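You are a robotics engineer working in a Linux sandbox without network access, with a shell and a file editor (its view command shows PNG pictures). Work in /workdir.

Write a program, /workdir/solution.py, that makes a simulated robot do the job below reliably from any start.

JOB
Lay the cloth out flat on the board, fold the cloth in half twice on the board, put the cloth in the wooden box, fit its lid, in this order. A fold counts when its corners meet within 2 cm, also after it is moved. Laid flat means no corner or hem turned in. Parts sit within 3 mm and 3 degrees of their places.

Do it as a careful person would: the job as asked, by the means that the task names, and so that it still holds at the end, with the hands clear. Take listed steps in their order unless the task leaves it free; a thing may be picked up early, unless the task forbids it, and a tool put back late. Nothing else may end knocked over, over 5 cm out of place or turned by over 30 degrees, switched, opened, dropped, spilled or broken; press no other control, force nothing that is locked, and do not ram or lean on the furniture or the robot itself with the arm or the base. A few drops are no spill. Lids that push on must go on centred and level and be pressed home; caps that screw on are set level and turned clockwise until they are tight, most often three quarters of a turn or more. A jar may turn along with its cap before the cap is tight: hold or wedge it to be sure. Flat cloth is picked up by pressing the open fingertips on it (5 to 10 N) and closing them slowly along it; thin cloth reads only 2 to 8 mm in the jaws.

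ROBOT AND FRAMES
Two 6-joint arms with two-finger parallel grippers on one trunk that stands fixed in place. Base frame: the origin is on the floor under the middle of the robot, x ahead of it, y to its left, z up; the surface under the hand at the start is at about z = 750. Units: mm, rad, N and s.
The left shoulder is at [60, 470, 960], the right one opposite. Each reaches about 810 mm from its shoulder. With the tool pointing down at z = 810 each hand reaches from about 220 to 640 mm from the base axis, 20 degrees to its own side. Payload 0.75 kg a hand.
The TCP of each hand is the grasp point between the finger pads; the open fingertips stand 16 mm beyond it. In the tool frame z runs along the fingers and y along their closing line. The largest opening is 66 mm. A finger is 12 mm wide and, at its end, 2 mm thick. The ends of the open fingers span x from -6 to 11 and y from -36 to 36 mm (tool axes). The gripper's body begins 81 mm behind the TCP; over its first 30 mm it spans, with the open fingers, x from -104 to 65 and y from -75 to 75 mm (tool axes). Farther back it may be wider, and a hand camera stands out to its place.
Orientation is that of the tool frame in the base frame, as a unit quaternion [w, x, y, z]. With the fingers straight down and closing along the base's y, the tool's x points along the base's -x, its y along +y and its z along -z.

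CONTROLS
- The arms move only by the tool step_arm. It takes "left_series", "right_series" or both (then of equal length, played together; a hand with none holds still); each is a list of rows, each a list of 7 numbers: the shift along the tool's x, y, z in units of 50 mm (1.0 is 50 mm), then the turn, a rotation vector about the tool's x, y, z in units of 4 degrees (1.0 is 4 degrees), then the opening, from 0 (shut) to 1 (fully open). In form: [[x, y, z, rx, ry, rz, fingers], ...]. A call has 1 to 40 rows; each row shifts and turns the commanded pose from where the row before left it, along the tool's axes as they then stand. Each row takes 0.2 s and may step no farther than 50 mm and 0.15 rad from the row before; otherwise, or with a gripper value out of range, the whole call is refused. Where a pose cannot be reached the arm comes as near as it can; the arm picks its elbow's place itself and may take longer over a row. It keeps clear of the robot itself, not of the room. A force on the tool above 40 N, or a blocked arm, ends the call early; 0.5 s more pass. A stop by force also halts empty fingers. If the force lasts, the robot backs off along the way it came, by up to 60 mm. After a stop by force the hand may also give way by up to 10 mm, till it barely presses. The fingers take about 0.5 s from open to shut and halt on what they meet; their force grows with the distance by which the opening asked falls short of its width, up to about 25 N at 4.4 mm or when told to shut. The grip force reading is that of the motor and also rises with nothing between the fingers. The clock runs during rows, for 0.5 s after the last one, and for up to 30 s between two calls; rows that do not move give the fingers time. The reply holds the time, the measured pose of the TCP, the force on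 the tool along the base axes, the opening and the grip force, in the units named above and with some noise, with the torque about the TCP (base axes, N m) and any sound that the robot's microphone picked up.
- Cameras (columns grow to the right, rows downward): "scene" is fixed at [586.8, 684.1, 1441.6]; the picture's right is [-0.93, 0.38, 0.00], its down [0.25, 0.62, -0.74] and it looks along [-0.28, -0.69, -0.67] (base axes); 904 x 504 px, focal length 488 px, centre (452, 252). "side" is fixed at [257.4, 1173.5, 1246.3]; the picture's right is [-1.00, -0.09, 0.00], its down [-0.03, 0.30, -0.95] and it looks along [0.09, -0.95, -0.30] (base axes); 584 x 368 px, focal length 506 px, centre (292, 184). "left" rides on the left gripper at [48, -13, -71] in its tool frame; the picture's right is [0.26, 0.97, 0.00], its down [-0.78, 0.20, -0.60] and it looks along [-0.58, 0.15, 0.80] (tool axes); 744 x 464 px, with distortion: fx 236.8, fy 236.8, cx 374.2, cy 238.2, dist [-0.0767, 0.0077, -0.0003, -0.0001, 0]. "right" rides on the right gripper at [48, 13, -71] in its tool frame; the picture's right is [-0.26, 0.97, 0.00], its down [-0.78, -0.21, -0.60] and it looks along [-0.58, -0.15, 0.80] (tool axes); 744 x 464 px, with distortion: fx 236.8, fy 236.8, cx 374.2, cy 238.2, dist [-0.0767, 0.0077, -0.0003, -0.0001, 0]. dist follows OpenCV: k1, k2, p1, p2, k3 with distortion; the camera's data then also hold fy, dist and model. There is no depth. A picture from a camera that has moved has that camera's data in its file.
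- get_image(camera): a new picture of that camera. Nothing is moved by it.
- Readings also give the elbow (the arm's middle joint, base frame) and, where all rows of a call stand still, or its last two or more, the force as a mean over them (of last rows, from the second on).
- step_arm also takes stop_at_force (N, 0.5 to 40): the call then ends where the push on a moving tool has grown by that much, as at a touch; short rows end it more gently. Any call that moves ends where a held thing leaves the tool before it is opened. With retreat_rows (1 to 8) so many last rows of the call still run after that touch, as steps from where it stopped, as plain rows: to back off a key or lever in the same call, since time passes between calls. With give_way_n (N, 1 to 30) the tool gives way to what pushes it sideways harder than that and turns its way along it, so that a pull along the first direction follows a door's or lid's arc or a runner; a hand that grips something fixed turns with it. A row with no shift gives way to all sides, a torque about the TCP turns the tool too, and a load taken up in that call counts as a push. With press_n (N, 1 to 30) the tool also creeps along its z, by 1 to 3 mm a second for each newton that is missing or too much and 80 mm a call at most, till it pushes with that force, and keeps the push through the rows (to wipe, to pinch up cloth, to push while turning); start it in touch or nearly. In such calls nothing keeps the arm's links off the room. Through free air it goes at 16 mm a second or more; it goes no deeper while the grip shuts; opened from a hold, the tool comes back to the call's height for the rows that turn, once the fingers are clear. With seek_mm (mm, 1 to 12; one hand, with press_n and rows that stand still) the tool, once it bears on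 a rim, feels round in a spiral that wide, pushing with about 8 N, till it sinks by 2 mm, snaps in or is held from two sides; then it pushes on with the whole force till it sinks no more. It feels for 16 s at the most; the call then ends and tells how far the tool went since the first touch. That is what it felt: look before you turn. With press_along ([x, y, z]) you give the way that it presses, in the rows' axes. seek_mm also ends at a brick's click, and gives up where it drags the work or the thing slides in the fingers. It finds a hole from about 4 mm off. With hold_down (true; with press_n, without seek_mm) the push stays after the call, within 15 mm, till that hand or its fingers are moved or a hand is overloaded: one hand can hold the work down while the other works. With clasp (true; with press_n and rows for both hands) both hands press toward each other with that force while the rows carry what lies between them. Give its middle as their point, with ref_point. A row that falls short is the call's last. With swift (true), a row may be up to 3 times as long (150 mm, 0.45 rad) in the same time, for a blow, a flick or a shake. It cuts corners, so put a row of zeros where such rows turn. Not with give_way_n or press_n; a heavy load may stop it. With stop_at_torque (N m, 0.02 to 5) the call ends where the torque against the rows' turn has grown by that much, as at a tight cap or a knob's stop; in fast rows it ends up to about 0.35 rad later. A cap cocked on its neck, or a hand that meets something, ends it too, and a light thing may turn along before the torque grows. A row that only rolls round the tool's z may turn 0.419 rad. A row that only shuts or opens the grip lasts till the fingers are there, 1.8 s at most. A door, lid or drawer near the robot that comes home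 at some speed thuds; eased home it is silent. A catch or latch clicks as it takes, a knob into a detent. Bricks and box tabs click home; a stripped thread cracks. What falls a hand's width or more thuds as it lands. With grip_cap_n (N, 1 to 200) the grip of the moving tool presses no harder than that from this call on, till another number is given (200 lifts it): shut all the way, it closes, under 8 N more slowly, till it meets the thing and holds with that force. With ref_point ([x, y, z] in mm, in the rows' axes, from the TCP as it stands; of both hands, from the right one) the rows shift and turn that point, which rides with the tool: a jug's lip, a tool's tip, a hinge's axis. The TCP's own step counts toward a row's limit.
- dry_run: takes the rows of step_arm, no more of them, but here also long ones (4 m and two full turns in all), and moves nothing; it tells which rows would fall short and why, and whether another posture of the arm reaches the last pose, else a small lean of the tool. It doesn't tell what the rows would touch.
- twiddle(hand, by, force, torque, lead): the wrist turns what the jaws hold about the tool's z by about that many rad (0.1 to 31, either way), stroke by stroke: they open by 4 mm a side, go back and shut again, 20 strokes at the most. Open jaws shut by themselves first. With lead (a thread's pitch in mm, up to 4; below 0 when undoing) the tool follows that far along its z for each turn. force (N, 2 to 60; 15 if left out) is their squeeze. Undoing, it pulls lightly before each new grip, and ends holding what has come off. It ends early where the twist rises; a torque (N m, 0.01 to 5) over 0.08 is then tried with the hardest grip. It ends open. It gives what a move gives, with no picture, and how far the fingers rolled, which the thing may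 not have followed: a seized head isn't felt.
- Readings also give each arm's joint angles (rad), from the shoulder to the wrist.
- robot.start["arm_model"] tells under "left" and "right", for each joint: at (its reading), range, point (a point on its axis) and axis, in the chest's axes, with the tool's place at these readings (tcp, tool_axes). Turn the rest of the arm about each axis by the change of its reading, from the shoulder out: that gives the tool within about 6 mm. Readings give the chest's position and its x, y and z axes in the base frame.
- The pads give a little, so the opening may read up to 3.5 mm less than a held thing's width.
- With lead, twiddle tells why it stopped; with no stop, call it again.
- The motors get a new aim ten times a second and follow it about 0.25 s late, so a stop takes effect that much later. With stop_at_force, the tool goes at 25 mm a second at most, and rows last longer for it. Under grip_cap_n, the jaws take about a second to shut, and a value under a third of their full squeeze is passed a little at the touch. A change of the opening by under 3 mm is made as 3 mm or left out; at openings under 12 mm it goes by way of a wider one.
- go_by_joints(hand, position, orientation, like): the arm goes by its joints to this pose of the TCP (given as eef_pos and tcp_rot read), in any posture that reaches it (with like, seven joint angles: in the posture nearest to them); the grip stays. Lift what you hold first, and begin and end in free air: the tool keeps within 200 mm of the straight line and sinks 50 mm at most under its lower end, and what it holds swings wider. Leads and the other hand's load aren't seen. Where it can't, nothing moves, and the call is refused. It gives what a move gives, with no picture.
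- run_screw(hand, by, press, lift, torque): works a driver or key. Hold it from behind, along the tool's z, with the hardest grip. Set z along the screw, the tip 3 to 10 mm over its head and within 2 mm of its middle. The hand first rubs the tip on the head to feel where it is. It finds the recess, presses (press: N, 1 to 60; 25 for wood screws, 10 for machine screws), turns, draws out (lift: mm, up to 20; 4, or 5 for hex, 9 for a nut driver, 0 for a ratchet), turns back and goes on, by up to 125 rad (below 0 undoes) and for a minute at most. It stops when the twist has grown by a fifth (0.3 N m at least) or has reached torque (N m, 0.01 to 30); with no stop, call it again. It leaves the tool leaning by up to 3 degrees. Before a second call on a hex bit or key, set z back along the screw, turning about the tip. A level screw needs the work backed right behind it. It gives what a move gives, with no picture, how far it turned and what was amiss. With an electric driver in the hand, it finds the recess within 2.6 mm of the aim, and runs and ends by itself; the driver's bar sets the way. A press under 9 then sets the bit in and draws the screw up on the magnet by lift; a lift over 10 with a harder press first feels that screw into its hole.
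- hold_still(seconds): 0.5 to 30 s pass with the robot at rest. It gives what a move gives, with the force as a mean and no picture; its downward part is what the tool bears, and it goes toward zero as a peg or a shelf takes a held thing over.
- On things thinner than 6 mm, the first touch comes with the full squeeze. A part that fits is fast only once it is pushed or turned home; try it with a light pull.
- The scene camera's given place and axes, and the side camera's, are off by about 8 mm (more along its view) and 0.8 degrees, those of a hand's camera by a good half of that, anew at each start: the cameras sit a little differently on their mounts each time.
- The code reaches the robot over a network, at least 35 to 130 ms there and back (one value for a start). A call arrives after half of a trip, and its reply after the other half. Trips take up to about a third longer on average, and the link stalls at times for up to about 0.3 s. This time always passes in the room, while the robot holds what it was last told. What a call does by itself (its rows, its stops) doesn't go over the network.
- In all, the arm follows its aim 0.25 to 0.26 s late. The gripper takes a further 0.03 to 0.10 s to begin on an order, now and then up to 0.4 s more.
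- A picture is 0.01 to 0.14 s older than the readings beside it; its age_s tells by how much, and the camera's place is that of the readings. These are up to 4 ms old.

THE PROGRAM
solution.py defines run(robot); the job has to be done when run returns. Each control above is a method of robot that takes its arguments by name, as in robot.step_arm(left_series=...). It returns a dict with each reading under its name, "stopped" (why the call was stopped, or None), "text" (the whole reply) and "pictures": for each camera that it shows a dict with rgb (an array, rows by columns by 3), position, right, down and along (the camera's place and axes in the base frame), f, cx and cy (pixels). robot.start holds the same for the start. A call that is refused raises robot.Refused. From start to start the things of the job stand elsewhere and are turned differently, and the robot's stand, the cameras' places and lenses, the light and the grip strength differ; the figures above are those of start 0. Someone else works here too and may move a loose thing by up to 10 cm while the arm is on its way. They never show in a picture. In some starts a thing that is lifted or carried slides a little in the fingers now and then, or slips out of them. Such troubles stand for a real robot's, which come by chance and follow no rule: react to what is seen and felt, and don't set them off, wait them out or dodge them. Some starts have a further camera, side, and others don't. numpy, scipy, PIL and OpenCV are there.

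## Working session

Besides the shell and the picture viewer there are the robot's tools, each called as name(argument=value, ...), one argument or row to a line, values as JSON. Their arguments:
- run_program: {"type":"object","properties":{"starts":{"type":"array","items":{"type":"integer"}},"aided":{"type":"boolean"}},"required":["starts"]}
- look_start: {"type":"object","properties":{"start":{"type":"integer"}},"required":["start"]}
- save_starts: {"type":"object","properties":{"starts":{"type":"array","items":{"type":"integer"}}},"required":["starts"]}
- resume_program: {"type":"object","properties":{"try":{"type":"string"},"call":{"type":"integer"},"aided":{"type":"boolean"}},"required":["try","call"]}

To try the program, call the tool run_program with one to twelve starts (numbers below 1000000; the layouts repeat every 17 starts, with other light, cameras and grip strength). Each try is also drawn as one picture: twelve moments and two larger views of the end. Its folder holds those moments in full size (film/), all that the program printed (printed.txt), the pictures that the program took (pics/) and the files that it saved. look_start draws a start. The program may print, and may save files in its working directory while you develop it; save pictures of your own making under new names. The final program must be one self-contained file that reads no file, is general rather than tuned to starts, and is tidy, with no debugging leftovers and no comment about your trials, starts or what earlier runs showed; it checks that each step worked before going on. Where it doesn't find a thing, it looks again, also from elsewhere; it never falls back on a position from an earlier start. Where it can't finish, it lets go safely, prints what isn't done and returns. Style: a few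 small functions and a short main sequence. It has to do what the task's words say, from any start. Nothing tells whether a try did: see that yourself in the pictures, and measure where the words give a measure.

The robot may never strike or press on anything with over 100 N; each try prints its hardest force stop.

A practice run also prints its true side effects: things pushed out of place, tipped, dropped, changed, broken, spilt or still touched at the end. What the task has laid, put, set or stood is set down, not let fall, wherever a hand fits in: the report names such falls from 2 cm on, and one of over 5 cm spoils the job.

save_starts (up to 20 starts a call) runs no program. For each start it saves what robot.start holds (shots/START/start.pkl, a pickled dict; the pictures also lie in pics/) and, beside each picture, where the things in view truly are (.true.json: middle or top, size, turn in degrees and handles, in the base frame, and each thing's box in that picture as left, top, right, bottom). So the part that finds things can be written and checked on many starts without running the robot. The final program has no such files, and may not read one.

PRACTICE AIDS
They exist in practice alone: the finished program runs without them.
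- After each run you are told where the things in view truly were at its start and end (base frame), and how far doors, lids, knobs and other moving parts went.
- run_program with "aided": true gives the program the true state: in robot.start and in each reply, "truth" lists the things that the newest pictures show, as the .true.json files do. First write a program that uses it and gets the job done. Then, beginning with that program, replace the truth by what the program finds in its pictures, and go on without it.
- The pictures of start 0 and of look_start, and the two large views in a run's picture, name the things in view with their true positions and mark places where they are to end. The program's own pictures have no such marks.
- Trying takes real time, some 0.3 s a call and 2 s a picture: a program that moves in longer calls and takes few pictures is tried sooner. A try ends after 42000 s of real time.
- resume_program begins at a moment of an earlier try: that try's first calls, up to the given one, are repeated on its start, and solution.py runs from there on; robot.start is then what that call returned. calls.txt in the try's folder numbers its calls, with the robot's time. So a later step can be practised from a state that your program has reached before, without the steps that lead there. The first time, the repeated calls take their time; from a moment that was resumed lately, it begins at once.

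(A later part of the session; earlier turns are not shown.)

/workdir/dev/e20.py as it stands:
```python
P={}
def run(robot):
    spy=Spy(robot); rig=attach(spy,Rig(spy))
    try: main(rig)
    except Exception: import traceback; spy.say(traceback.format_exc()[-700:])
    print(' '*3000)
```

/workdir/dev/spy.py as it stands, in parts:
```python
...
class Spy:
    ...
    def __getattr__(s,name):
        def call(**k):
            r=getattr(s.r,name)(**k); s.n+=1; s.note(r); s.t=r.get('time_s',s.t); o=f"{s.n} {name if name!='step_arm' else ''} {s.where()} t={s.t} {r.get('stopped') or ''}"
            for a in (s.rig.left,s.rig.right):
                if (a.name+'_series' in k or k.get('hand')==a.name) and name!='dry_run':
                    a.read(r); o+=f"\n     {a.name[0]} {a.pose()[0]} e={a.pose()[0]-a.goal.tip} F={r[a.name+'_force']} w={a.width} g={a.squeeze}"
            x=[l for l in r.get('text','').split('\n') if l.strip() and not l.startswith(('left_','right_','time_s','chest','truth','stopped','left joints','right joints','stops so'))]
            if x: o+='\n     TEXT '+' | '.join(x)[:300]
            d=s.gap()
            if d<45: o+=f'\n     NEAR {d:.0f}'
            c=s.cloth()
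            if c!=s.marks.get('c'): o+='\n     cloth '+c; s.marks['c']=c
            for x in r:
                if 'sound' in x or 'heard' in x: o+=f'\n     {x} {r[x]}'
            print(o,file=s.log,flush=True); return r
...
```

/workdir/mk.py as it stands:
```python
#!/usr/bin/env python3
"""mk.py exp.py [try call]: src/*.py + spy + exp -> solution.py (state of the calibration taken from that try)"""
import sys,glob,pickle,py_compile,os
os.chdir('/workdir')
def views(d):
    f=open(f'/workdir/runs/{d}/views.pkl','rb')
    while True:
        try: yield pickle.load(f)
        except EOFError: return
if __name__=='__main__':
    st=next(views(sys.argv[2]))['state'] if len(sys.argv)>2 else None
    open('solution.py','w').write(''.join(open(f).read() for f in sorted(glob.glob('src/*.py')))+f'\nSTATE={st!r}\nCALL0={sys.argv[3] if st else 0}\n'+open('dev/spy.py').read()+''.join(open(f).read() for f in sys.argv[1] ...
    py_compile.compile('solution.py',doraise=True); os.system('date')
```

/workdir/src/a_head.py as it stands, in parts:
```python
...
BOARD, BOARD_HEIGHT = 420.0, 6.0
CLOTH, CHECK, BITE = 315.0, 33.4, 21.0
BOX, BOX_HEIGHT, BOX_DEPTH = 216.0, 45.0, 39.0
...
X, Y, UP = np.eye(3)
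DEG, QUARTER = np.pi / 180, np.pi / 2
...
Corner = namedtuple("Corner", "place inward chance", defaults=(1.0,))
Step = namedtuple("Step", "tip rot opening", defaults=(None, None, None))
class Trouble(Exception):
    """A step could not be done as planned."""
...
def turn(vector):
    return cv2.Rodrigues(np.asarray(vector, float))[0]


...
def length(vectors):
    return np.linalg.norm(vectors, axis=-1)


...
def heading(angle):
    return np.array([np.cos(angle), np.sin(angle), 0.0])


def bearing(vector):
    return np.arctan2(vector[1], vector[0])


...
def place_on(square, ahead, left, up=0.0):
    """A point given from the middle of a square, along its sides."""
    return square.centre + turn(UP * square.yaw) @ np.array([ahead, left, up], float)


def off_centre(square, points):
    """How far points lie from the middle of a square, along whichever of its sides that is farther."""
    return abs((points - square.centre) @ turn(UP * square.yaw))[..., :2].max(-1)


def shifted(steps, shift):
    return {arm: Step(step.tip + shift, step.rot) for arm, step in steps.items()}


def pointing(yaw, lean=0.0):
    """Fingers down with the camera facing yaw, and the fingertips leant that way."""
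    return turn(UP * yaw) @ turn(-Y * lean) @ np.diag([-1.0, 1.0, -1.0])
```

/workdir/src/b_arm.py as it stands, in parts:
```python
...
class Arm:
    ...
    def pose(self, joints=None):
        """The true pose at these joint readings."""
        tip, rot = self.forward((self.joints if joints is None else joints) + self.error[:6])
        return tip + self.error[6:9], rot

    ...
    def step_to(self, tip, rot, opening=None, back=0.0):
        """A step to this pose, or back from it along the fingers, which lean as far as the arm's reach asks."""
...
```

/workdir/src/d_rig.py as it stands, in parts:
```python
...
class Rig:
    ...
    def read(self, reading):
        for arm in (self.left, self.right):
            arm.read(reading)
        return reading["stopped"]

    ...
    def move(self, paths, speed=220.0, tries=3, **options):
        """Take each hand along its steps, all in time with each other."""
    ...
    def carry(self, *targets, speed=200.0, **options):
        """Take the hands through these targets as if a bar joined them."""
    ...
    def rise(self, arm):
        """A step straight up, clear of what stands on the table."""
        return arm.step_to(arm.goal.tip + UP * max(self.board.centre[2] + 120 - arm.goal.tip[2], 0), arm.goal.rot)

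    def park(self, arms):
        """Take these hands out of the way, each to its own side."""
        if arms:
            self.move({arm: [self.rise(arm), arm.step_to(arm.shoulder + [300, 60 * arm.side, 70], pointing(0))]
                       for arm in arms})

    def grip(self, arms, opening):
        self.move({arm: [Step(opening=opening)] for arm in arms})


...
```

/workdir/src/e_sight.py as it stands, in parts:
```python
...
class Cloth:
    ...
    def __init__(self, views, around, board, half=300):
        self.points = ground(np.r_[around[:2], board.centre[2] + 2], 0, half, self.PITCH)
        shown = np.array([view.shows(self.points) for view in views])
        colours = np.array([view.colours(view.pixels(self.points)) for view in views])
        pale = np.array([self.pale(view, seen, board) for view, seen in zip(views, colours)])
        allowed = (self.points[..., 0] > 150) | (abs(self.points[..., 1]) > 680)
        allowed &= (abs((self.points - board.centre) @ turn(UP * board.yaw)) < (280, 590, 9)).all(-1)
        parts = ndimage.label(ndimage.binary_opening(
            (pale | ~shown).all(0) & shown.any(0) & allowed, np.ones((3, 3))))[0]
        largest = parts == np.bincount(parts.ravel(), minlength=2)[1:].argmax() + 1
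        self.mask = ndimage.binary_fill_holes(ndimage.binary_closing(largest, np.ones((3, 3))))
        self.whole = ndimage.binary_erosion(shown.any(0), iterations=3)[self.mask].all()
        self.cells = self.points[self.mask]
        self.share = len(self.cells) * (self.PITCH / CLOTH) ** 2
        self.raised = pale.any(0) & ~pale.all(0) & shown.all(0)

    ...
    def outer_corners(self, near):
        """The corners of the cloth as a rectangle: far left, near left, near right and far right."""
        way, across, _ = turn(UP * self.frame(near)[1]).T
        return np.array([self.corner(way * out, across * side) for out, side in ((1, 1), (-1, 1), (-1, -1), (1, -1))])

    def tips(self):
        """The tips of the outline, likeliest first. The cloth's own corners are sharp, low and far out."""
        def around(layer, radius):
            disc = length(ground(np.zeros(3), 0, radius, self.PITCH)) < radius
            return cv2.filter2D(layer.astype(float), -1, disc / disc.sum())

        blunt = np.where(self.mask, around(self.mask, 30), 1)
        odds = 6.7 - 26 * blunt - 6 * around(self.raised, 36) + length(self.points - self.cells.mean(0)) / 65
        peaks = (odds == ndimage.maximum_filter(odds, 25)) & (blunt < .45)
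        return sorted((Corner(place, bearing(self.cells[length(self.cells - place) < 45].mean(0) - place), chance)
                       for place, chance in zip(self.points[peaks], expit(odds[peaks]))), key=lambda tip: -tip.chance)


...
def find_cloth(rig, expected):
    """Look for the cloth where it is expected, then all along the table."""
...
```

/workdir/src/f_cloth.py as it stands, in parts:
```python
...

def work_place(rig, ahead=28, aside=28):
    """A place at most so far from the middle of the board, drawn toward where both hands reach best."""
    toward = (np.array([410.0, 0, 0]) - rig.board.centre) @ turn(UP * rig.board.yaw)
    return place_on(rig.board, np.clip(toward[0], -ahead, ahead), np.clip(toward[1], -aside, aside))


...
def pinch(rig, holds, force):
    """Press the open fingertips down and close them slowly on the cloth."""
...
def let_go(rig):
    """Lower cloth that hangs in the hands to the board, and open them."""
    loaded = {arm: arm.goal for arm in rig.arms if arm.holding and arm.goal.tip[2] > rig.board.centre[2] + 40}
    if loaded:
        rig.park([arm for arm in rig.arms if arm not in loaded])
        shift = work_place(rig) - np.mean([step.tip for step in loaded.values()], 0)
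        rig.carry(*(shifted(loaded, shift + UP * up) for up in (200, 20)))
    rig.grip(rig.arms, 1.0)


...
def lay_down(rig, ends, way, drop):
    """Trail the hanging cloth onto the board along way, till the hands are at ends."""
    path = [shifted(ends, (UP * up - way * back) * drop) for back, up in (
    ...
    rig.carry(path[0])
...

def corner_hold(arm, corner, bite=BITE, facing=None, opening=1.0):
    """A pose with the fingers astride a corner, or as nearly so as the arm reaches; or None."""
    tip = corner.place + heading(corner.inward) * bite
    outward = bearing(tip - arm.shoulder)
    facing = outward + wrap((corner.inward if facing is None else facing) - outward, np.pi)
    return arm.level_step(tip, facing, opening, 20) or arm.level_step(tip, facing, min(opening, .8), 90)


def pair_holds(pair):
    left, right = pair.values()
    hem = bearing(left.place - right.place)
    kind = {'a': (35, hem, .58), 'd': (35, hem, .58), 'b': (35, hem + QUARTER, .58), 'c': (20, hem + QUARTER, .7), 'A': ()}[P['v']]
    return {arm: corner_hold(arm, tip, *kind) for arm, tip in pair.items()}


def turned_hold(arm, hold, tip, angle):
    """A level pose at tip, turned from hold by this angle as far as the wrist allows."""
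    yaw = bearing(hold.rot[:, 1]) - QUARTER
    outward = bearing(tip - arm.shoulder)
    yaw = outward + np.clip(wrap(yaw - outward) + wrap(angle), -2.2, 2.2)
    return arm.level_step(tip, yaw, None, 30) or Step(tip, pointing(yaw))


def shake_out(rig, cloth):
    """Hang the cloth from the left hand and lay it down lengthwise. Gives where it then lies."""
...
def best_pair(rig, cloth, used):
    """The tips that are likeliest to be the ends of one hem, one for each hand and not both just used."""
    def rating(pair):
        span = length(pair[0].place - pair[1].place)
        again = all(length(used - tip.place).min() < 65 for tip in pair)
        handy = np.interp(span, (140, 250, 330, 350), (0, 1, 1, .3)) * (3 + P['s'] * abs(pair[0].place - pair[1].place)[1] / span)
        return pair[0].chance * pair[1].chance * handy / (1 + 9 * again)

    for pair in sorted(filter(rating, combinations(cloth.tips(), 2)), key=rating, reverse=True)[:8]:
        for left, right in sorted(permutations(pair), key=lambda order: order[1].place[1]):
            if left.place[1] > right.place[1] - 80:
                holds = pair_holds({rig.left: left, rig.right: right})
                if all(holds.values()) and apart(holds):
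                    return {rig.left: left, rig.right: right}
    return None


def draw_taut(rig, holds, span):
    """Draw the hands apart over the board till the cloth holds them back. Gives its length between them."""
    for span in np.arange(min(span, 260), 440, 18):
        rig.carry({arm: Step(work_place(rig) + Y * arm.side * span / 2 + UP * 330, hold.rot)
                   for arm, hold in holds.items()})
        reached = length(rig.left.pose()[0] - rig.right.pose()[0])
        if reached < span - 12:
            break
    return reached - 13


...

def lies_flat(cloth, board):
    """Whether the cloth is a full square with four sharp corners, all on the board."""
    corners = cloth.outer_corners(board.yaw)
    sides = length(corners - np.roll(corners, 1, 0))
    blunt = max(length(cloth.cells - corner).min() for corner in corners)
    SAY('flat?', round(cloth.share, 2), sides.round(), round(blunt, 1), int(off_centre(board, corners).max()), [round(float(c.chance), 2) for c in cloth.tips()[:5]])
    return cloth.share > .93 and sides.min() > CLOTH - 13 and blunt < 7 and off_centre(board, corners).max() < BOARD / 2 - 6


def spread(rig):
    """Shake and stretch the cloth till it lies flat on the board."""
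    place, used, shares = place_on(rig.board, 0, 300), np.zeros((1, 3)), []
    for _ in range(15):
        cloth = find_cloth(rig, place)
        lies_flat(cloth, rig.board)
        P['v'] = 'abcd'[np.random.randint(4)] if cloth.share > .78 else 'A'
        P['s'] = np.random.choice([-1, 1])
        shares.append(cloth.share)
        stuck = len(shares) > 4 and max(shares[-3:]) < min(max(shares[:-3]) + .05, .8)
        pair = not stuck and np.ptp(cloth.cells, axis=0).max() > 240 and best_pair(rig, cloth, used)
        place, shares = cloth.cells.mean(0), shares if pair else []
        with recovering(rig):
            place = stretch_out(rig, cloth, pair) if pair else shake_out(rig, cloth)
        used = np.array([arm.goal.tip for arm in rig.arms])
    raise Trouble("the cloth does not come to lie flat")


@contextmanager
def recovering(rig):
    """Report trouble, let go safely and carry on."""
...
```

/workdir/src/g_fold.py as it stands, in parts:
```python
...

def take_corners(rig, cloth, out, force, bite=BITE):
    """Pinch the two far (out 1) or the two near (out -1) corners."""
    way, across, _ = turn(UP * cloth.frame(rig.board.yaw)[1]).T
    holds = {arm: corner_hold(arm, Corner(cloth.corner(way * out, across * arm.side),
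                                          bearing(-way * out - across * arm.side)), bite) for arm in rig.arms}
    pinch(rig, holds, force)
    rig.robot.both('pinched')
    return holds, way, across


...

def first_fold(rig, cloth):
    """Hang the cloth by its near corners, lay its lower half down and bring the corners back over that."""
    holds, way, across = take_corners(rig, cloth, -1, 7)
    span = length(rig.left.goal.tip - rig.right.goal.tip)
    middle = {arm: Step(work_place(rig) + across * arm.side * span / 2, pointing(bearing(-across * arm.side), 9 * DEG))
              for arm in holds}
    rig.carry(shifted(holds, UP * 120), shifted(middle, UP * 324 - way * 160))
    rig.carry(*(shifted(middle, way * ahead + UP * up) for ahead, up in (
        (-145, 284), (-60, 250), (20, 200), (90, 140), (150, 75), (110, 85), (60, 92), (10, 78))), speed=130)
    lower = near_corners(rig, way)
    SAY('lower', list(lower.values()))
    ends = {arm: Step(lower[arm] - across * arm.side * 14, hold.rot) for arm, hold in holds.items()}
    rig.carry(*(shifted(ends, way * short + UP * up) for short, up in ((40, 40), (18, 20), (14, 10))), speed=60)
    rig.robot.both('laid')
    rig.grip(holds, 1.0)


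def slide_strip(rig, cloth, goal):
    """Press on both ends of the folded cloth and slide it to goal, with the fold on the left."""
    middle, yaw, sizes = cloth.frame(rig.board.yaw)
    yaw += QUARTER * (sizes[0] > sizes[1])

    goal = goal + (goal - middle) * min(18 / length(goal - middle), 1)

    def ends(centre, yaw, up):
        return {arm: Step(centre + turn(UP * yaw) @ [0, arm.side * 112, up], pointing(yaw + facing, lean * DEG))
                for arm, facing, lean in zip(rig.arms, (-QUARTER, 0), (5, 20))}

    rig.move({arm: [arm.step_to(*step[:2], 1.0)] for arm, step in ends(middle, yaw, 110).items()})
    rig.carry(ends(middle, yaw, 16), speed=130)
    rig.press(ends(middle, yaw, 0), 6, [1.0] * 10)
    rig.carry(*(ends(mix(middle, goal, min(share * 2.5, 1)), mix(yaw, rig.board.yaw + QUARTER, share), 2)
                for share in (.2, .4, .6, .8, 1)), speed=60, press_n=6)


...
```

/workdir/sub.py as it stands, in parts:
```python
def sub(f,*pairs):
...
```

View /workdir/tmp/a.png

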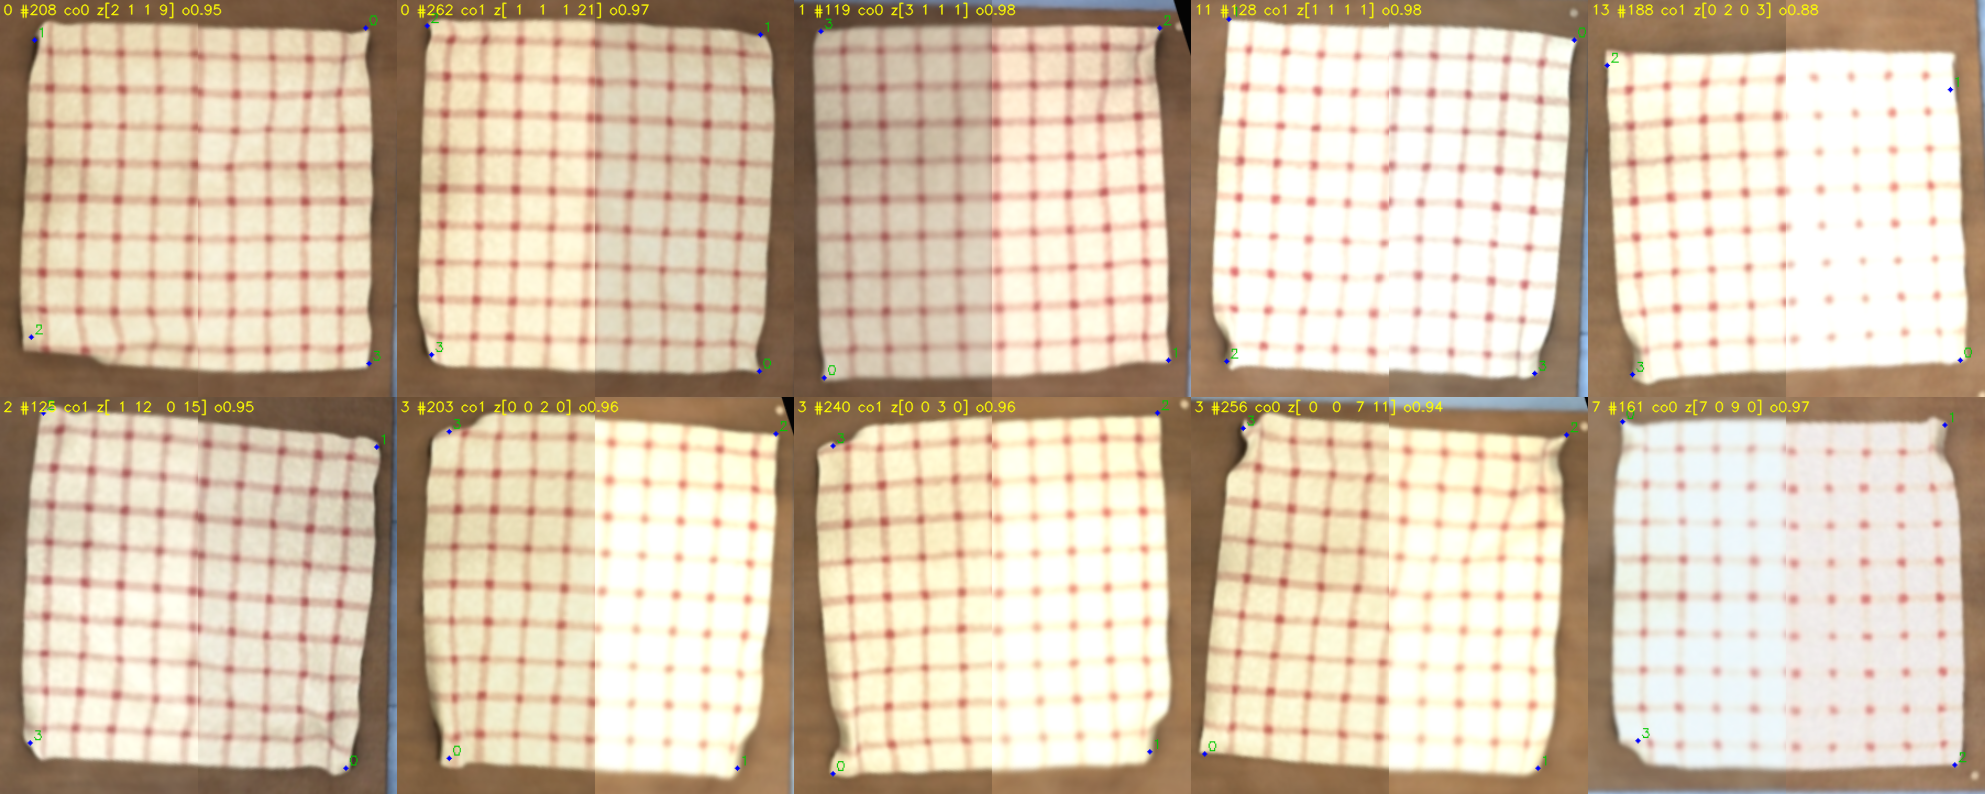

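```bash
cd /workdir && cp src/f_cloth.py dev/old_fcloth3.py && cp src/g_fold.py dev/old_gfold3.py && python3 - <<'E'
from sub import sub
sub('src/f_cloth.py',
'def work_place(rig, ahead=28, aside=28):','def work_place(rig, ahead=32, aside=28):',
'np.array([410.0, 0, 0])','np.array([420.0, 0, 0])',
('    loaded = {arm: arm.goal for arm in rig.arms if arm.holding and','    rig.grip(rig.arms, 1.0)\n'),
'''    loaded = {arm: arm.goal for arm in rig.arms if arm.holding}
    if any(step.tip[2] > rig.board.centre[2] + 40 for step in loaded.values()):
        rig.park([arm for arm in rig.arms if arm not in loaded])
        middle = np.mean([step.tip for step in loaded.values()], 0)
        ends = {arm: Step(work_place(rig) + np.clip(step.tip - middle, -140, 140) * (X + Y), step.rot)
                for arm, step in loaded.items()}
        rig.carry({arm: rig.rise(arm) for arm in loaded}, shifted(ends, UP * 200), shifted(ends, UP * 20))
''',
('def pair_holds(pair):','def turned_hold'),
'''def pair_holds(cloth, pair):
    """Holds astride two tips. Open cloth is taken by its side hems instead, which rolls its corners less."""
    if cloth.share < NEARLY_OPEN:
        return {arm: corner_hold(arm, tip) for arm, tip in pair.items()}
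    left, right = pair.values()
    return {arm: corner_hold(arm, tip, bearing(left.place - right.place) + QUARTER, .7) for arm, tip in pair.items()}


''',
'def corner_hold(arm, corner, bite=BITE, facing=None, opening=1.0):','def corner_hold(arm, corner, facing=None, opening=1.0):',
'heading(corner.inward) * bite','heading(corner.inward) * BITE',
"""* (3 + P['s'] * abs(pair[0].place - pair[1].place)[1] / span)
""","""
        handy *= abs(pair[0].place - pair[1].place)[1] / span + (3 if cloth.share < NEARLY_OPEN else 0)
""",
'(0, 1, 1, .3)) \n','(0, 1, 1, .3))\n',
'pair_holds({rig.left','pair_holds(cloth, {rig.left',
('def draw_taut','def lies_flat'),
'''def hold_apart(rig, holds, span):
    """Hold the hands high over the board, this far apart if the cloth lets them. Gives how far they got."""
    rig.carry({arm: Step(work_place(rig) + Y * arm.side * span / 2 + UP * 330, hold.rot)
               for arm, hold in holds.items()})
    return length(rig.left.pose()[0] - rig.right.pose()[0])


def draw_taut(rig, holds, span):
    """Draw the hands apart till the cloth holds them back. Gives its length between them."""
    for span in np.arange(min(span - 10, 260), 440, 18):
        reached = hold_apart(rig, holds, span)
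        if reached < span - 12:
            break
    return reached - 13


def stretch_out(rig, cloth, pair):
    """Hang the cloth between both hands, draw it taut and lay it on the board. Gives where it then lies."""
    def ends(span):
        middle = work_place(rig) + way * 142 + across * max(span / 2 - 148, 0) + UP * 8
        return {arm: turned_hold(arm, hold, middle + across * arm.side * span / 2,
                                 bearing(-way - across * arm.side) - pair[arm].inward) for arm, hold in holds.items()}

    holds = pair_holds(cloth, pair)
    left, right = (tip.place for tip in pair.values())
    way, across, _ = turn(UP * rig.board.yaw).T
    way = way * np.sign(np.cross(left - right, cloth.cells.mean(0) - right)[2])
    pinch(rig, holds, 7)
    span = length(rig.left.goal.tip - rig.right.goal.tip) - 2
    rig.carry(shifted({arm: arm.goal for arm in holds}, UP * 200))
    if cloth.share >= NEARLY_OPEN and length(left - right) > CLOTH - 25:
        hold_apart(rig, ends(span), span)
    else:
        span = draw_taut(rig, ends(CLOTH - 25), span)
    SAY('span', int(length(left - right)), int(span), [arm.width for arm in holds], 'Ac'[int(cloth.share >= NEARLY_OPEN)] + 'so'[int(abs(left - right)[1] > abs(left - right)[0])], int(way[0] > 0))
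    lay_down(rig, ends(span), way, np.interp(span, (300, 400), (285, 215)))
    rig.grip(holds, 1.0)
    return work_place(rig)


def stroke(rig, corners, height):
    """Sweep the shut fingers at this height from inside the cloth out over these corners."""
    rig.move({arm: [rig.rise(arm)] for arm in corners})
    for speed, path in ((220, ((70, 110), (70, 30))), (60, ((70, height), (30, height), (-10, height), (-10, 40)))):
        rig.move({arm: [arm.step_to(corner.place + heading(corner.inward) * inside + UP * up,
                                    pointing(bearing(corner.place - arm.shoulder)), .1) for inside, up in path]
                  for arm, corner in corners.items()}, speed)


def smooth(rig, cloth):
    """Stroke the four corners of the open cloth flat. Gives where it then lies."""
    middle = cloth.cells.mean(0)
    corners = [Corner(place, bearing(middle - place)) for place in cloth.outer_corners(rig.board.yaw)]
    for left, right in ((0, 3), (1, 2)):
        stroke(rig, {rig.left: corners[left], rig.right: corners[right]}, P['h'])
    SAY('span 0 0 []', 'Sm', P['h'])
    return middle


''',
('    place, used, shares = place_on','    raise Trouble("the cloth does not come'),
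'''    place, used, shares = place_on(rig.board, 0, 300), np.zeros((1, 3)), []
    for _ in range(16):
        with recovering(rig):
            cloth = find_cloth(rig, place)
            lies_flat(cloth, rig.board)
            if cloth.share > .9:
                P['h'] = int(np.random.choice([2, 4]))
                cloth = find_cloth(rig, smooth(rig, cloth))
                if lies_flat(cloth, rig.board):
                    return cloth
            shares.append(cloth.share)
            stuck = len(shares) > 4 and max(shares[-3:]) < min(max(shares[:-3]) + .05, NEARLY_OPEN)
            pair = not stuck and np.ptp(cloth.cells, axis=0).max() > 240 and best_pair(rig, cloth, used)
            place, shares = cloth.cells.mean(0), shares if pair else []
            place = stretch_out(rig, cloth, pair) if pair else shake_out(rig, cloth)
        used = np.array([arm.goal.tip for arm in rig.arms])
''',
'cloth.share > .93 and sides.min() > CLOTH - 13 and blunt < 7 and off_centre(board, corners).max() < BOARD / 2 - 6','cloth.share > .95 and sides.min() > CLOTH - 15 and blunt < 9 and off_centre(board, corners).max() < BOARD / 2 - 4')
sub('src/a_head.py','CLOTH, CHECK, BITE = 315.0, 33.4, 21.0','CLOTH, BITE, NEARLY_OPEN = 315.0, 21.0, .78')
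sub('src/e_sight.py','''        self.raised = pale''','''        self.roomy = (self.points - board.centre) @ heading(board.yaw + QUARTER) > 10 - BOARD / 2
        self.raised = pale''','& (blunt < .45)','& (blunt < .45) & self.roomy')
s=open('dev/old_gfold2.py').read(); old=s[s.index('def first_fold'):s.index('def slide_strip')]
sub('src/g_fold.py',('def take_corners','def slide_strip'),old)
E
cat sub.py | head -20; sed -n '/^def let_go/,/^def fetch/p;/^def spread/,/^@context/p' src/f_cloth.py; cat pf; ./mk.py dev/e20.py
```

```text
def sub(f,*pairs):
    p='/workdir/'+f; s=open(p).read()
    for a,b in zip(pairs[::2],pairs[1::2]):
        if isinstance(a,tuple):
            i=s.index(a[0]); j=s.index(a[1],i) if a[1] else len(s); s=s[:i]+b+s[j:]
        else:
            assert s.count(a)==1,(f,a,s.count(a)); s=s.replace(a,b)
    open(p,'w').write(s)
def let_go(rig):
    """Lower cloth that hangs in the hands to the board, and open them."""
    loaded = {arm: arm.goal for arm in rig.arms if arm.holding}
    if any(step.tip[2] > rig.board.centre[2] + 40 for step in loaded.values()):
        rig.park([arm for arm in rig.arms if arm not in loaded])
        middle = np.mean([step.tip for step in loaded.values()], 0)
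        ends = {arm: Step(work_place(rig) + np.clip(step.tip - middle, -140, 140) * (X + Y), step.rot)
                for arm, step in loaded.items()}
        rig.carry({arm: rig.rise(arm) for arm in loaded}, shifted(ends, UP * 200), shifted(ends, UP * 20))
    rig.grip(rig.arms, 1.0)


def fetch(rig, place):
def spread(rig):
    """Shake and stretch the cloth till it lies flat on the board."""
    place, used, shares = place_on(rig.board, 0, 300), np.zeros((1, 3)), []
    for _ in range(16):
        with recovering(rig):
            cloth = find_cloth(rig, place)
            lies_flat(cloth, rig.board)
            if cloth.share > .9:
                P['h'] = int(np.random.choice([2, 4]))
                cloth = find_cloth(rig, smooth(rig, cloth))
                if lies_flat(cloth, rig.board):
                    return cloth
            shares.append(cloth.share)
            stuck = len(shares) > 4 and max(shares[-3:]) < min(max(shares[:-3]) + .05, NEARLY_OPEN)
            pair = not stuck and np.ptp(cloth.cells, axis=0).max() > 240 and best_pair(rig, cloth, used)
            place, shares = cloth.cells.mean(0), shares if pair else []
            place = stretch_out(rig, cloth, pair) if pair else shake_out(rig, cloth)
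        used = np.array([arm.goal.tip for arm in rig.arms])
    raise Trouble("the cloth does not come to lie flat")


@contextmanager
#!/usr/bin/env python3
"""pf RUN: one line per start: course of the spreading"""
import sys,re,glob
for d in sorted(glob.glob(f'runs/{sys.argv[1]}_*'),key=lambda d:int(d.split('start')[1])):
    o=[]
    for l in open(d+'/printed.txt'):
        if 'flat?' in l: o.append('| '+re.search(r'open=(\S+)',l).group(1).lstrip('0'))
        elif ' span ' in l:
            m=re.search(r'span (\d+) (\d+) \[(.*?)\] (\S+) (\d)',l); o.append(m.group(4)+'<>'[int(m.group(5))]+m.group(2))
        elif not l.startswith(('#',' ','<run','the cloth does not come')) and l.strip(): o.append('!'+('miss' if 'catch' in l else 'lost' if 'lost' in l else l.strip()[:40]))
    print(d.split('start')[1],*o)
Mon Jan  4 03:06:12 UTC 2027
```

```bash
cd /workdir && python3 - <<'E'
from sub import sub
sub('pf',"o.append(m.group(4)+'<>'[int(m.group(5))]+m.group(2))","o.append(m[4]+'<>23456789'[int(m[5])]+m[2].lstrip('0'))")
sub('dev/spy.py','g={a.squeeze}"','g={a.squeeze} lean={np.arcsin(-a.pose()[1][2,0])/DEG:.0f}"')
E
./mk.py dev/e20.py
```

```text
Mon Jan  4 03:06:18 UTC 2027
```

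run_program(
  starts=[0,1,2,3,5,6,8,10,12,14,15,16],
  aided=true,
)

```text
start 0: the program ran to its end; ended at 540 s after 284 calls; force stops 0; side effects: none; picture: runs/050_start0/film.png
truly, at the start (base frame, mm): cloth middle [456.0, 279.0, 765.0], its own corners [[426.0, 346.0, 745.0], [372.0, 281.0, 751.0], [552.0, 269.0, 745.0], [464.0, 349.0, 746.0]], 23% lying open; board top [398.0, -69.0, 750.0], turned -91.0 degrees; cloth box top [301.0, -417.0, 750.0], turned -91.0 degrees; wooden lid middle [562.0, -417.0, 766.0], turned -73.0 degrees; wooden box middle [301.0, -417.0, 767.0], turned -91.0 degrees
truly, at the end (base frame, mm): cloth middle [293.0, -418.0, 763.0], its own corners [[216.0, -504.0, 756.0], [217.0, -487.0, 751.0], [399.0, -349.0, 767.0], [287.0, -499.0, 758.0]], 27% lying open; board top [398.0, -69.0, 750.0], turned -91.0 degrees; cloth box top [299.0, -423.0, 750.0], turned -91.0 degrees; wooden lid middle [298.0, -424.0, 804.0], turned -91.0 degrees; wooden box middle [299.0, -423.0, 767.0], turned -91.0 degrees

start 1: the program ran to its end; ended at 691 s after 319 calls; force stops 0; side effects: none; picture: runs/050_start1/film.png
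truly, at the start (base frame, mm): cloth middle [465.0, 190.0, 755.0], its own corners [[426.0, 253.0, 739.0], [370.0, 185.0, 748.0], [577.0, 173.0, 739.0], [466.0, 266.0, 740.0]], 26% lying open; board top [434.0, -149.0, 744.0], turned -91.0 degrees; cloth box top [337.0, -497.0, 744.0], turned -91.0 degrees; wooden lid middle [604.0, -496.0, 760.0], turned 99.0 degrees; wooden box middle [337.0, -497.0, 760.0], turned -91.0 degrees
truly, at the end (base frame, mm): cloth middle [419.0, -119.0, 746.0], its own corners [[267.0, 32.0, 758.0], [555.0, 18.0, 771.0], [575.0, -270.0, 745.0], [292.0, -240.0, 745.0]], 96% lying open; board top [434.0, -149.0, 744.0], turned -91.0 degrees; cloth box top [337.0, -497.0, 744.0], turned -91.0 degrees; wooden lid middle [604.0, -496.0, 760.0], turned 99.0 degrees; sage jar middle [795.0, -312.0, 785.0], turned -89.0 degrees; laurel jar middle [806.0, -187.0, 776.0], turned -92.0 degrees; juniper jar middle [816.0, -3.0, 785.0], turned -103.0 degrees; myrrh jar middle [803.0, 99.0, 776.0], turned -111.0 degrees; benzoin jar middle [822.0, -88.0, 793.0], turned -74.0 degrees; cassia jar middle [813.0, -400.0, 793.0], turned -110.0 degrees; clove jar middle [806.0, 193.0, 793.0], turned -96.0 degrees; wooden box middle [337.0, -497.0, 760.0], turned -91.0 degrees; orris jar middle [811.0, -498.0, 776.0], turned -103.0 degrees; sandal jar middle [826.0, 279.0, 785.0], turned -91.0 degrees; vetiver jar middle [809.0, -594.0, 785.0], turned -112.0 degrees

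start 2: the program ran to its end; ended at 774 s after 377 calls; force stops 0; side effects: none; picture: runs/050_start2/film.png
truly, at the start (base frame, mm): cloth middle [427.0, 351.0, 755.0], its own corners [[405.0, 417.0, 734.0], [342.0, 364.0, 741.0], [535.0, 308.0, 734.0], [442.0, 409.0, 734.0]], 22% lying open; board top [421.0, -32.0, 739.0], turned -91.0 degrees; cloth box top [324.0, -381.0, 739.0], turned -91.0 degrees; wooden lid middle [600.0, -383.0, 755.0], turned -117.0 degrees; wooden box middle [324.0, -381.0, 755.0], turned -91.0 degrees
truly, at the end (base frame, mm): cloth middle [414.0, -1.0, 742.0], its own corners [[260.0, -86.0, 740.0], [271.0, -72.0, 742.0], [578.0, -53.0, 748.0], [572.0, -67.0, 740.0]], 50% lying open; board top [421.0, -32.0, 739.0], turned -91.0 degrees; cloth box top [324.0, -381.0, 739.0], turned -91.0 degrees; wooden lid middle [600.0, -383.0, 755.0], turned -117.0 degrees; laurel jar middle [793.0, -69.0, 771.0], turned -91.0 degrees; benzoin jar middle [809.0, 29.0, 788.0], turned -74.0 degrees; sage jar middle [782.0, -195.0, 780.0], turned -89.0 degrees; juniper jar middle [803.0, 114.0, 780.0], turned -103.0 degrees; myrrh jar middle [790.0, 216.0, 771.0], turned -111.0 degrees; cassia jar middle [800.0, -283.0, 788.0], turned -110.0 degrees; clove jar middle [792.0, 311.0, 788.0], turned -96.0 degrees; orris jar middle [798.0, -381.0, 771.0], turned -103.0 degrees

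start 3: the program ran to its end; ended at 543 s after 292 calls; force stops 0; side effects: none; picture: runs/050_start3/film.png
truly, at the start (base frame, mm): cloth middle [487.0, 199.0, 766.0], its own corners [[453.0, 255.0, 745.0], [396.0, 208.0, 755.0], [607.0, 171.0, 745.0], [484.0, 267.0, 747.0]], 25% lying open; board top [454.0, -141.0, 750.0], turned -91.0 degrees; cloth box top [360.0, -490.0, 750.0], turned -91.0 degrees; wooden lid middle [607.0, -522.0, 766.0], turned 91.0 degrees; wooden box middle [360.0, -490.0, 767.0], turned -91.0 degrees
truly, at the end (base frame, mm): cloth middle [353.0, -486.0, 764.0], its own corners [[270.0, -552.0, 768.0], [302.0, -536.0, 778.0], [292.0, -560.0, 765.0], [288.0, -562.0, 753.0]], 24% lying open; board top [454.0, -141.0, 750.0], turned -91.0 degrees; cloth box top [364.0, -482.0, 750.0], turned -89.0 degrees; wooden lid middle [365.0, -481.0, 804.0], turned 91.0 degrees; wooden box middle [364.0, -482.0, 767.0], turned -89.0 degrees

start 5: the program ran to its end; ended at 867 s after 377 calls; force stops 0; side effects: none; picture: runs/050_start5/film.png
truly, at the start (base frame, mm): cloth middle [425.0, 282.0, 755.0], its own corners [[371.0, 321.0, 740.0], [341.0, 250.0, 742.0], [534.0, 302.0, 740.0], [398.0, 356.0, 741.0]], 24% lying open; board top [431.0, -74.0, 745.0], turned -85.0 degrees; cloth box top [370.0, -430.0, 745.0], turned -85.0 degrees; wooden lid middle [656.0, -426.0, 761.0], turned 100.0 degrees; wooden box middle [370.0, -430.0, 761.0], turned -85.0 degrees
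truly, at the end (base frame, mm): cloth middle [433.0, -29.0, 747.0], its own corners [[278.0, 126.0, 746.0], [291.0, -175.0, 746.0], [595.0, -164.0, 746.0], [558.0, 116.0, 750.0]], 96% lying open; board top [431.0, -74.0, 745.0], turned -85.0 degrees; cloth box top [370.0, -430.0, 745.0], turned -85.0 degrees; wooden lid middle [656.0, -426.0, 761.0], turned 100.0 degrees; sage jar middle [807.0, -199.0, 786.0], turned -83.0 degrees; laurel jar middle [805.0, -73.0, 777.0], turned -86.0 degrees; juniper jar middle [796.0, 111.0, 786.0], turned -97.0 degrees; myrrh jar middle [773.0, 211.0, 777.0], turned -105.0 degrees; benzoin jar middle [810.0, 27.0, 794.0], turned -68.0 degrees; cassia jar middle [834.0, -284.0, 794.0], turned -104.0 degrees; clove jar middle [765.0, 305.0, 794.0], turned -90.0 degrees; wooden box middle [370.0, -430.0, 761.0], turned -85.0 degrees; orris jar middle [842.0, -383.0, 777.0], turned -97.0 degrees; sandal jar middle [776.0, 392.0, 786.0], turned -85.0 degrees; vetiver jar middle [850.0, -478.0, 786.0], turned -106.0 degrees

start 6: the program ran to its end; ended at 633 s after 274 calls; force stops 0; side effects: paste cloth is still touched; picture: runs/050_start6/film.png
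truly, at the start (base frame, mm): cloth middle [356.0, 301.0, 768.0], its own corners [[333.0, 369.0, 747.0], [271.0, 315.0, 758.0], [458.0, 265.0, 748.0], [373.0, 369.0, 750.0]], 23% lying open; board top [438.0, -94.0, 752.0], turned -84.0 degrees; cloth box top [384.0, -452.0, 752.0], turned -84.0 degrees; wooden lid middle [663.0, -409.0, 768.0], turned -90.0 degrees; wooden box middle [384.0, -452.0, 769.0], turned -84.0 degrees
truly, at the end (base frame, mm): cloth middle [447.0, -65.0, 756.0], its own corners [[299.0, 69.0, 753.0], [333.0, -237.0, 759.0], [623.0, -181.0, 753.0], [571.0, 86.0, 755.0]], 85% lying open; board top [438.0, -94.0, 752.0], turned -84.0 degrees; cloth box top [384.0, -452.0, 752.0], turned -84.0 degrees; wooden lid middle [663.0, -409.0, 768.0], turned -90.0 degrees; sage jar middle [817.0, -212.0, 793.0], turned -82.0 degrees; laurel jar middle [812.0, -86.0, 784.0], turned -84.0 degrees; juniper jar middle [799.0, 98.0, 793.0], turned -96.0 degrees; myrrh jar middle [774.0, 197.0, 784.0], turned -104.0 degrees; benzoin jar middle [815.0, 14.0, 801.0], turned -67.0 degrees; cassia jar middle [845.0, -297.0, 801.0], turned -103.0 degrees; clove jar middle [765.0, 291.0, 801.0], turned -89.0 degrees; wooden box middle [384.0, -452.0, 769.0], turned -84.0 degrees; orris jar middle [855.0, -395.0, 784.0], turned -96.0 degrees; sandal jar middle [774.0, 378.0, 793.0], turned -83.0 degrees; vetiver jar middle [865.0, -490.0, 793.0], turned -105.0 degrees

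start 8: the program ran to its end; ended at 533 s after 253 calls; force stops 0; side effects: none; picture: runs/050_start8/film.png
truly, at the start (base frame, mm): cloth middle [284.0, 316.0, 748.0], its own corners [[249.0, 375.0, 731.0], [190.0, 322.0, 741.0], [388.0, 297.0, 731.0], [300.0, 395.0, 731.0]], 23% lying open; board top [380.0, -14.0, 736.0], turned -86.0 degrees; cloth box top [314.0, -369.0, 736.0], turned -86.0 degrees; wooden lid middle [559.0, -381.0, 752.0], turned 7.0 degrees; wooden box middle [314.0, -369.0, 753.0], turned -86.0 degrees
truly, at the end (base frame, mm): cloth middle [404.0, -17.0, 739.0], its own corners [[565.0, -168.0, 746.0], [273.0, -167.0, 738.0], [241.0, 122.0, 737.0], [552.0, 140.0, 744.0]], 93% lying open; board top [380.0, -14.0, 736.0], turned -86.0 degrees; cloth box top [314.0, -369.0, 736.0], turned -86.0 degrees; wooden lid middle [559.0, -381.0, 752.0], turned 7.0 degrees; wooden box middle [314.0, -369.0, 753.0], turned -86.0 degrees; sage jar middle [754.0, -145.0, 777.0], turned -84.0 degrees

start 10: the program ran to its end; ended at 610 s after 289 calls; force stops 0; side effects: none; picture: runs/050_start10/film.png
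truly, at the start (base frame, mm): cloth middle [356.0, 313.0, 757.0], its own corners [[331.0, 371.0, 740.0], [261.0, 323.0, 743.0], [468.0, 276.0, 736.0], [366.0, 385.0, 741.0]], 25% lying open; board top [402.0, -34.0, 741.0], turned -83.0 degrees; cloth box top [355.0, -392.0, 741.0], turned -83.0 degrees; wooden lid middle [625.0, -348.0, 757.0], turned -75.0 degrees; wooden box middle [355.0, -392.0, 758.0], turned -83.0 degrees
truly, at the end (base frame, mm): cloth middle [406.0, 8.0, 744.0], its own corners [[262.0, -78.0, 761.0], [260.0, -76.0, 752.0], [565.0, -45.0, 751.0], [553.0, -48.0, 759.0]], 50% lying open; board top [402.0, -34.0, 741.0], turned -83.0 degrees; cloth box top [355.0, -392.0, 741.0], turned -83.0 degrees; wooden lid middle [625.0, -348.0, 757.0], turned -75.0 degrees; laurel jar middle [776.0, -18.0, 773.0], turned -83.0 degrees; benzoin jar middle [777.0, 81.0, 790.0], turned -66.0 degrees; sage jar middle [783.0, -144.0, 782.0], turned -81.0 degrees; juniper jar middle [760.0, 165.0, 782.0], turned -95.0 degrees; cassia jar middle [813.0, -228.0, 790.0], turned -102.0 degrees; myrrh jar middle [733.0, 264.0, 773.0], turned -103.0 degrees; orris jar middle [825.0, -326.0, 773.0], turned -95.0 degrees; clove jar middle [722.0, 358.0, 790.0], turned -88.0 degrees

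start 12: the program ran to its end; ended at 814 s after 366 calls; force stops 0; side effects: none; picture: runs/050_start12/film.png
truly, at the start (base frame, mm): cloth middle [323.0, 285.0, 763.0], its own corners [[262.0, 338.0, 743.0], [244.0, 256.0, 755.0], [429.0, 312.0, 743.0], [314.0, 359.0, 743.0]], 22% lying open; board top [395.0, -81.0, 748.0], turned -85.0 degrees; cloth box top [337.0, -438.0, 748.0], turned -85.0 degrees; wooden lid middle [592.0, -428.0, 764.0], turned 179.0 degrees; wooden box middle [337.0, -438.0, 765.0], turned -85.0 degrees
truly, at the end (base frame, mm): cloth middle [425.0, -48.0, 750.0], its own corners [[256.0, 95.0, 753.0], [301.0, -194.0, 749.0], [592.0, -188.0, 751.0], [567.0, 101.0, 750.0]], 98% lying open; board top [395.0, -81.0, 748.0], turned -85.0 degrees; cloth box top [337.0, -438.0, 748.0], turned -85.0 degrees; wooden lid middle [592.0, -428.0, 764.0], turned 179.0 degrees; sage jar middle [772.0, -203.0, 789.0], turned -82.0 degrees; laurel jar middle [768.0, -78.0, 780.0], turned -85.0 degrees; juniper jar middle [758.0, 106.0, 789.0], turned -97.0 degrees; myrrh jar middle [735.0, 206.0, 780.0], turned -105.0 degrees; benzoin jar middle [773.0, 22.0, 797.0], turned -67.0 degrees; cassia jar middle [799.0, -289.0, 797.0], turned -104.0 degrees; clove jar middle [726.0, 300.0, 797.0], turned -90.0 degrees; orris jar middle [808.0, -387.0, 780.0], turned -97.0 degrees; sandal jar middle [737.0, 387.0, 789.0], turned -84.0 degrees; wooden box middle [337.0, -438.0, 765.0], turned -85.0 degrees; vetiver jar middle [817.0, -483.0, 789.0], turned -106.0 degrees

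start 14: the program ran to its end; ended at 363 s after 179 calls; force stops 0; side effects: paste cloth is still touched; picture: runs/050_start14/film.png
truly, at the start (base frame, mm): cloth middle [447.0, 299.0, 765.0], its own corners [[394.0, 377.0, 748.0], [351.0, 290.0, 754.0], [552.0, 300.0, 748.0], [452.0, 386.0, 749.0]], 26% lying open; board top [450.0, -93.0, 754.0], turned -93.0 degrees; cloth box top [342.0, -438.0, 754.0], turned -93.0 degrees; wooden lid middle [626.0, -522.0, 770.0], turned -92.0 degrees; wooden box middle [342.0, -438.0, 770.0], turned -93.0 degrees
truly, at the end (base frame, mm): cloth middle [406.0, -73.0, 771.0], its own corners [[278.0, -146.0, 768.0], [517.0, -201.0, 754.0], [559.0, 40.0, 822.0], [277.0, 37.0, 802.0]], 63% lying open; board top [450.0, -93.0, 754.0], turned -93.0 degrees; cloth box top [342.0, -438.0, 754.0], turned -93.0 degrees; wooden lid middle [626.0, -522.0, 770.0], turned -92.0 degrees; juniper jar middle [836.0, 41.0, 795.0], turned -105.0 degrees; benzoin jar middle [839.0, -44.0, 803.0], turned -75.0 degrees; myrrh jar middle [826.0, 143.0, 786.0], turned -113.0 degrees; laurel jar middle [820.0, -142.0, 786.0], turned -93.0 degrees; clove jar middle [831.0, 238.0, 803.0], turned -98.0 degrees; sage jar middle [806.0, -267.0, 795.0], turned -90.0 degrees; sandal jar middle [854.0, 322.0, 795.0], turned -92.0 degrees

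start 15: the program ran to its end; ended at 747 s after 322 calls; force stops 0; side effects: paste cloth is still touched; picture: runs/050_start15/film.png
truly, at the start (base frame, mm): cloth middle [402.0, 184.0, 750.0], its own corners [[368.0, 258.0, 733.0], [312.0, 191.0, 742.0], [514.0, 163.0, 733.0], [408.0, 263.0, 734.0]], 25% lying open; board top [374.0, -134.0, 738.0], turned -94.0 degrees; cloth box top [258.0, -473.0, 738.0], turned -94.0 degrees; wooden lid middle [501.0, -542.0, 754.0], turned -176.0 degrees; wooden box middle [258.0, -473.0, 755.0], turned -94.0 degrees
truly, at the end (base frame, mm): cloth middle [402.0, -82.0, 743.0], its own corners [[498.0, 59.0, 739.0], [297.0, 10.0, 739.0], [240.0, -208.0, 740.0], [540.0, -209.0, 739.0]], 86% lying open; board top [374.0, -134.0, 738.0], turned -94.0 degrees; cloth box top [258.0, -473.0, 738.0], turned -94.0 degrees; wooden lid middle [501.0, -542.0, 754.0], turned -176.0 degrees; wooden box middle [258.0, -473.0, 755.0], turned -94.0 degrees

start 16: the program ran to its end; ended at 756 s after 344 calls; force stops 0; side effects: none; picture: runs/050_start16/film.png
truly, at the start (base frame, mm): cloth middle [297.0, 347.0, 752.0], its own corners [[270.0, 459.0, 736.0], [210.0, 374.0, 743.0], [396.0, 288.0, 736.0], [329.0, 430.0, 736.0]], 28% lying open; board top [384.0, -1.0, 741.0], turned -84.0 degrees; cloth box top [331.0, -359.0, 741.0], turned -84.0 degrees; wooden lid middle [613.0, -424.0, 757.0], turned -168.0 degrees; wooden box middle [331.0, -359.0, 757.0], turned -84.0 degrees
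truly, at the end (base frame, mm): cloth middle [424.0, -5.0, 743.0], its own corners [[566.0, 152.0, 742.0], [547.0, -97.0, 742.0], [283.0, -169.0, 746.0], [259.0, 140.0, 745.0]], 94% lying open; board top [384.0, -1.0, 741.0], turned -84.0 degrees; cloth box top [331.0, -359.0, 741.0], turned -84.0 degrees; wooden lid middle [613.0, -424.0, 757.0], turned -168.0 degrees; sage jar middle [763.0, -117.0, 782.0], turned -81.0 degrees; juniper jar middle [744.0, 192.0, 782.0], turned -96.0 degrees; laurel jar middle [757.0, 8.0, 773.0], turned -84.0 degrees; benzoin jar middle [761.0, 108.0, 790.0], turned -66.0 degrees; myrrh jar middle [719.0, 291.0, 773.0], turned -104.0 degrees; cassia jar middle [791.0, -202.0, 790.0], turned -103.0 degrees; clove jar middle [709.0, 385.0, 790.0], turned -89.0 degrees; orris jar middle [802.0, -300.0, 773.0], turned -96.0 degrees; wooden box middle [331.0, -359.0, 757.0], turned -84.0 degrees; sandal jar middle [718.0, 472.0, 782.0], turned -83.0 degrees; vetiver jar middle [812.0, -396.0, 782.0], turned -105.0 degrees
```

```bash
cd /workdir; ./pf 050 | sed 's/Traceback (most recent call last)://' | cut -c1-520
```

```text
0 | .23 | .24 | .45 Ao>213 | .73 Ao<280 | .97 Sm4 | .98
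1 | .26 | .5 Ao>400 | .5 !lost !stopped in row 7 (left hand): the arm wa | .37 As>240 | .28 !lost | .25 | .29 !miss | .3 Ao<244 | .36 Ao<332 | .45 Ao>250 | .92 Sm4 | .96 co<228 | .94 !a hand fell short | .94 Sm2 | .97 co>254 | .96 Sm2 | .97 co<224 | .95 Sm4 | .97 co>248
2 | .22 | .3 Ao<327 | .36 Ao>228 | .36 Ao<401 | .44 Ao>278 | .49 Ao<400 | .44 Ao>265 | .46 | .4 Ao<355 | .46 Ao>250 | .84 co<232 | .94 Sm4 | .95 co>256 | .93 Sm4 | .96 co<206 | .87 co>254 | .97 Sm2 | .98 !the edge of the cloth is out of reach
3 | .25 | .42 Ao>405 | .55 As<257 | .8 co>256 | .97 Sm2 | 1.0
5 | .24 | .23 !miss | .22 | .39 Ao<194 | .65 As<245 | .9 Sm4 | .96 co>249 | .97 Sm2 | .97 co<264 | .94 Sm4 | .95 co>263 | .95 Sm4 | .97 co<246 | .94 Sm4 | .98 co>258 | .96 Sm4 | .98 co<247 | .95 Sm4 | .97 co>254 | .97 Sm2 | .99 co<263 | .97 Sm2 | .99 co>242 | .95 Sm4 | .98 co<246 | .93 Sm2 | .95 co>241
6 | .23 | .39 Ao>362 | .43 Ao<261 | .92 Sm2 | .93 co>241 | .89 Sm4 | .92 co<264 | .84 co>254 | .83 co<255 | .84 co>256 | .87 co<260 | .84 co>257 | .85 co<261 | .85 co>254 | .86 co<261 | .86 co>250 | .88 co<264 | .85 co>245
8 | .23 | .27 | .26 | .41 !miss | .4 Ao<304 | .63 !lost | .33 As>222 | .27 As<288 | .28 | .34 Ao>280 | .82 co<245 | .93 !the left hand does not reach [230. 140.  | .93 !the left hand does not reach [229. 139.  | .93 !the left hand does not reach [228. 141.  | .93 !the left hand does not reach [229. 139.  | .93 !the left hand does not reach [230. 141. 
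10 | .25 | .48 Ao>375 | .46 Ao<299 | .44 As<215 | .63 As<247 | .87 co>257 | .92 Sm2 | .96 co<252 | .88 co>242 | .89 co<247 | .81 co>244 | .8 co<260 | .96 Sm4 | .97 !the edge of the cloth is out of reach
12 | .22 | .19 | .36 Ao<278 | .41 Ao<404 | .52 Ao>264 | .89 Sm2 | .94 co<264 | .96 Sm2 | .98 co>258 | .98 Sm4 | .98 co<263 | .96 Sm2 | .99 co>257 | .97 Sm4 | .99 co<260 | .95 Sm2 | .95 co>258 | .96 Sm4 | .98 co<260 | .98 Sm4 | .99 co>256 | .96 Sm4 | .99 co<250 | .98 Sm4 | .98 co>253 | .97 Sm2 | .99 co>258
14 | .26 | .3 Ao<223 | .34 Ao<262 | .34 Ao<220 | .34 Ao>248 | .4 | .49 Ao<265 | .68 As<188 | .71 !going on from the pose as read: it found !going on from the pose as read: it found !a hand fell short !the left hand does not reach [553. -67.  !the left hand does not reach [553. -67.  !the left hand does not reach [553. -67.  !the left hand does not reach [553. -67.  !the left hand does not reach [553. -67.  !the left hand does not reach [553. -67.  !the left hand does not reach [553. -67. 
15 | .25 | .21 | .32 Ao>403 | .48 Ao<261 | .93 Sm4 | .94 co>250 | .97 Sm4 | .97 co<260 | .95 Sm2 | .96 co>250 | .86 co<248 | .83 co>251 | .87 co<219 | .83 co>239 | .94 Sm4 | .96 co<232 | .89 co>240 | .94 Sm2 | .93 co<257 | .85 co>242 | .96 Sm2 | .97 co<197
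16 | .28 | .28 Ao<413 | .43 Ao>253 | .88 co<190 | .78 co>252 | .97 Sm4 | .97 co<254 | .94 Sm2 | .97 co>263 | .97 !a hand fell short | .97 Sm2 | .97 co>242 | .95 Sm2 | .97 co<191 | .81 co>244 | .96 Sm4 | .98 co<191 | .79 As<248 | .84 co>211 | .92 Sm4 | .95 co<258 | .97 Sm2 | 1.0 co>218
```

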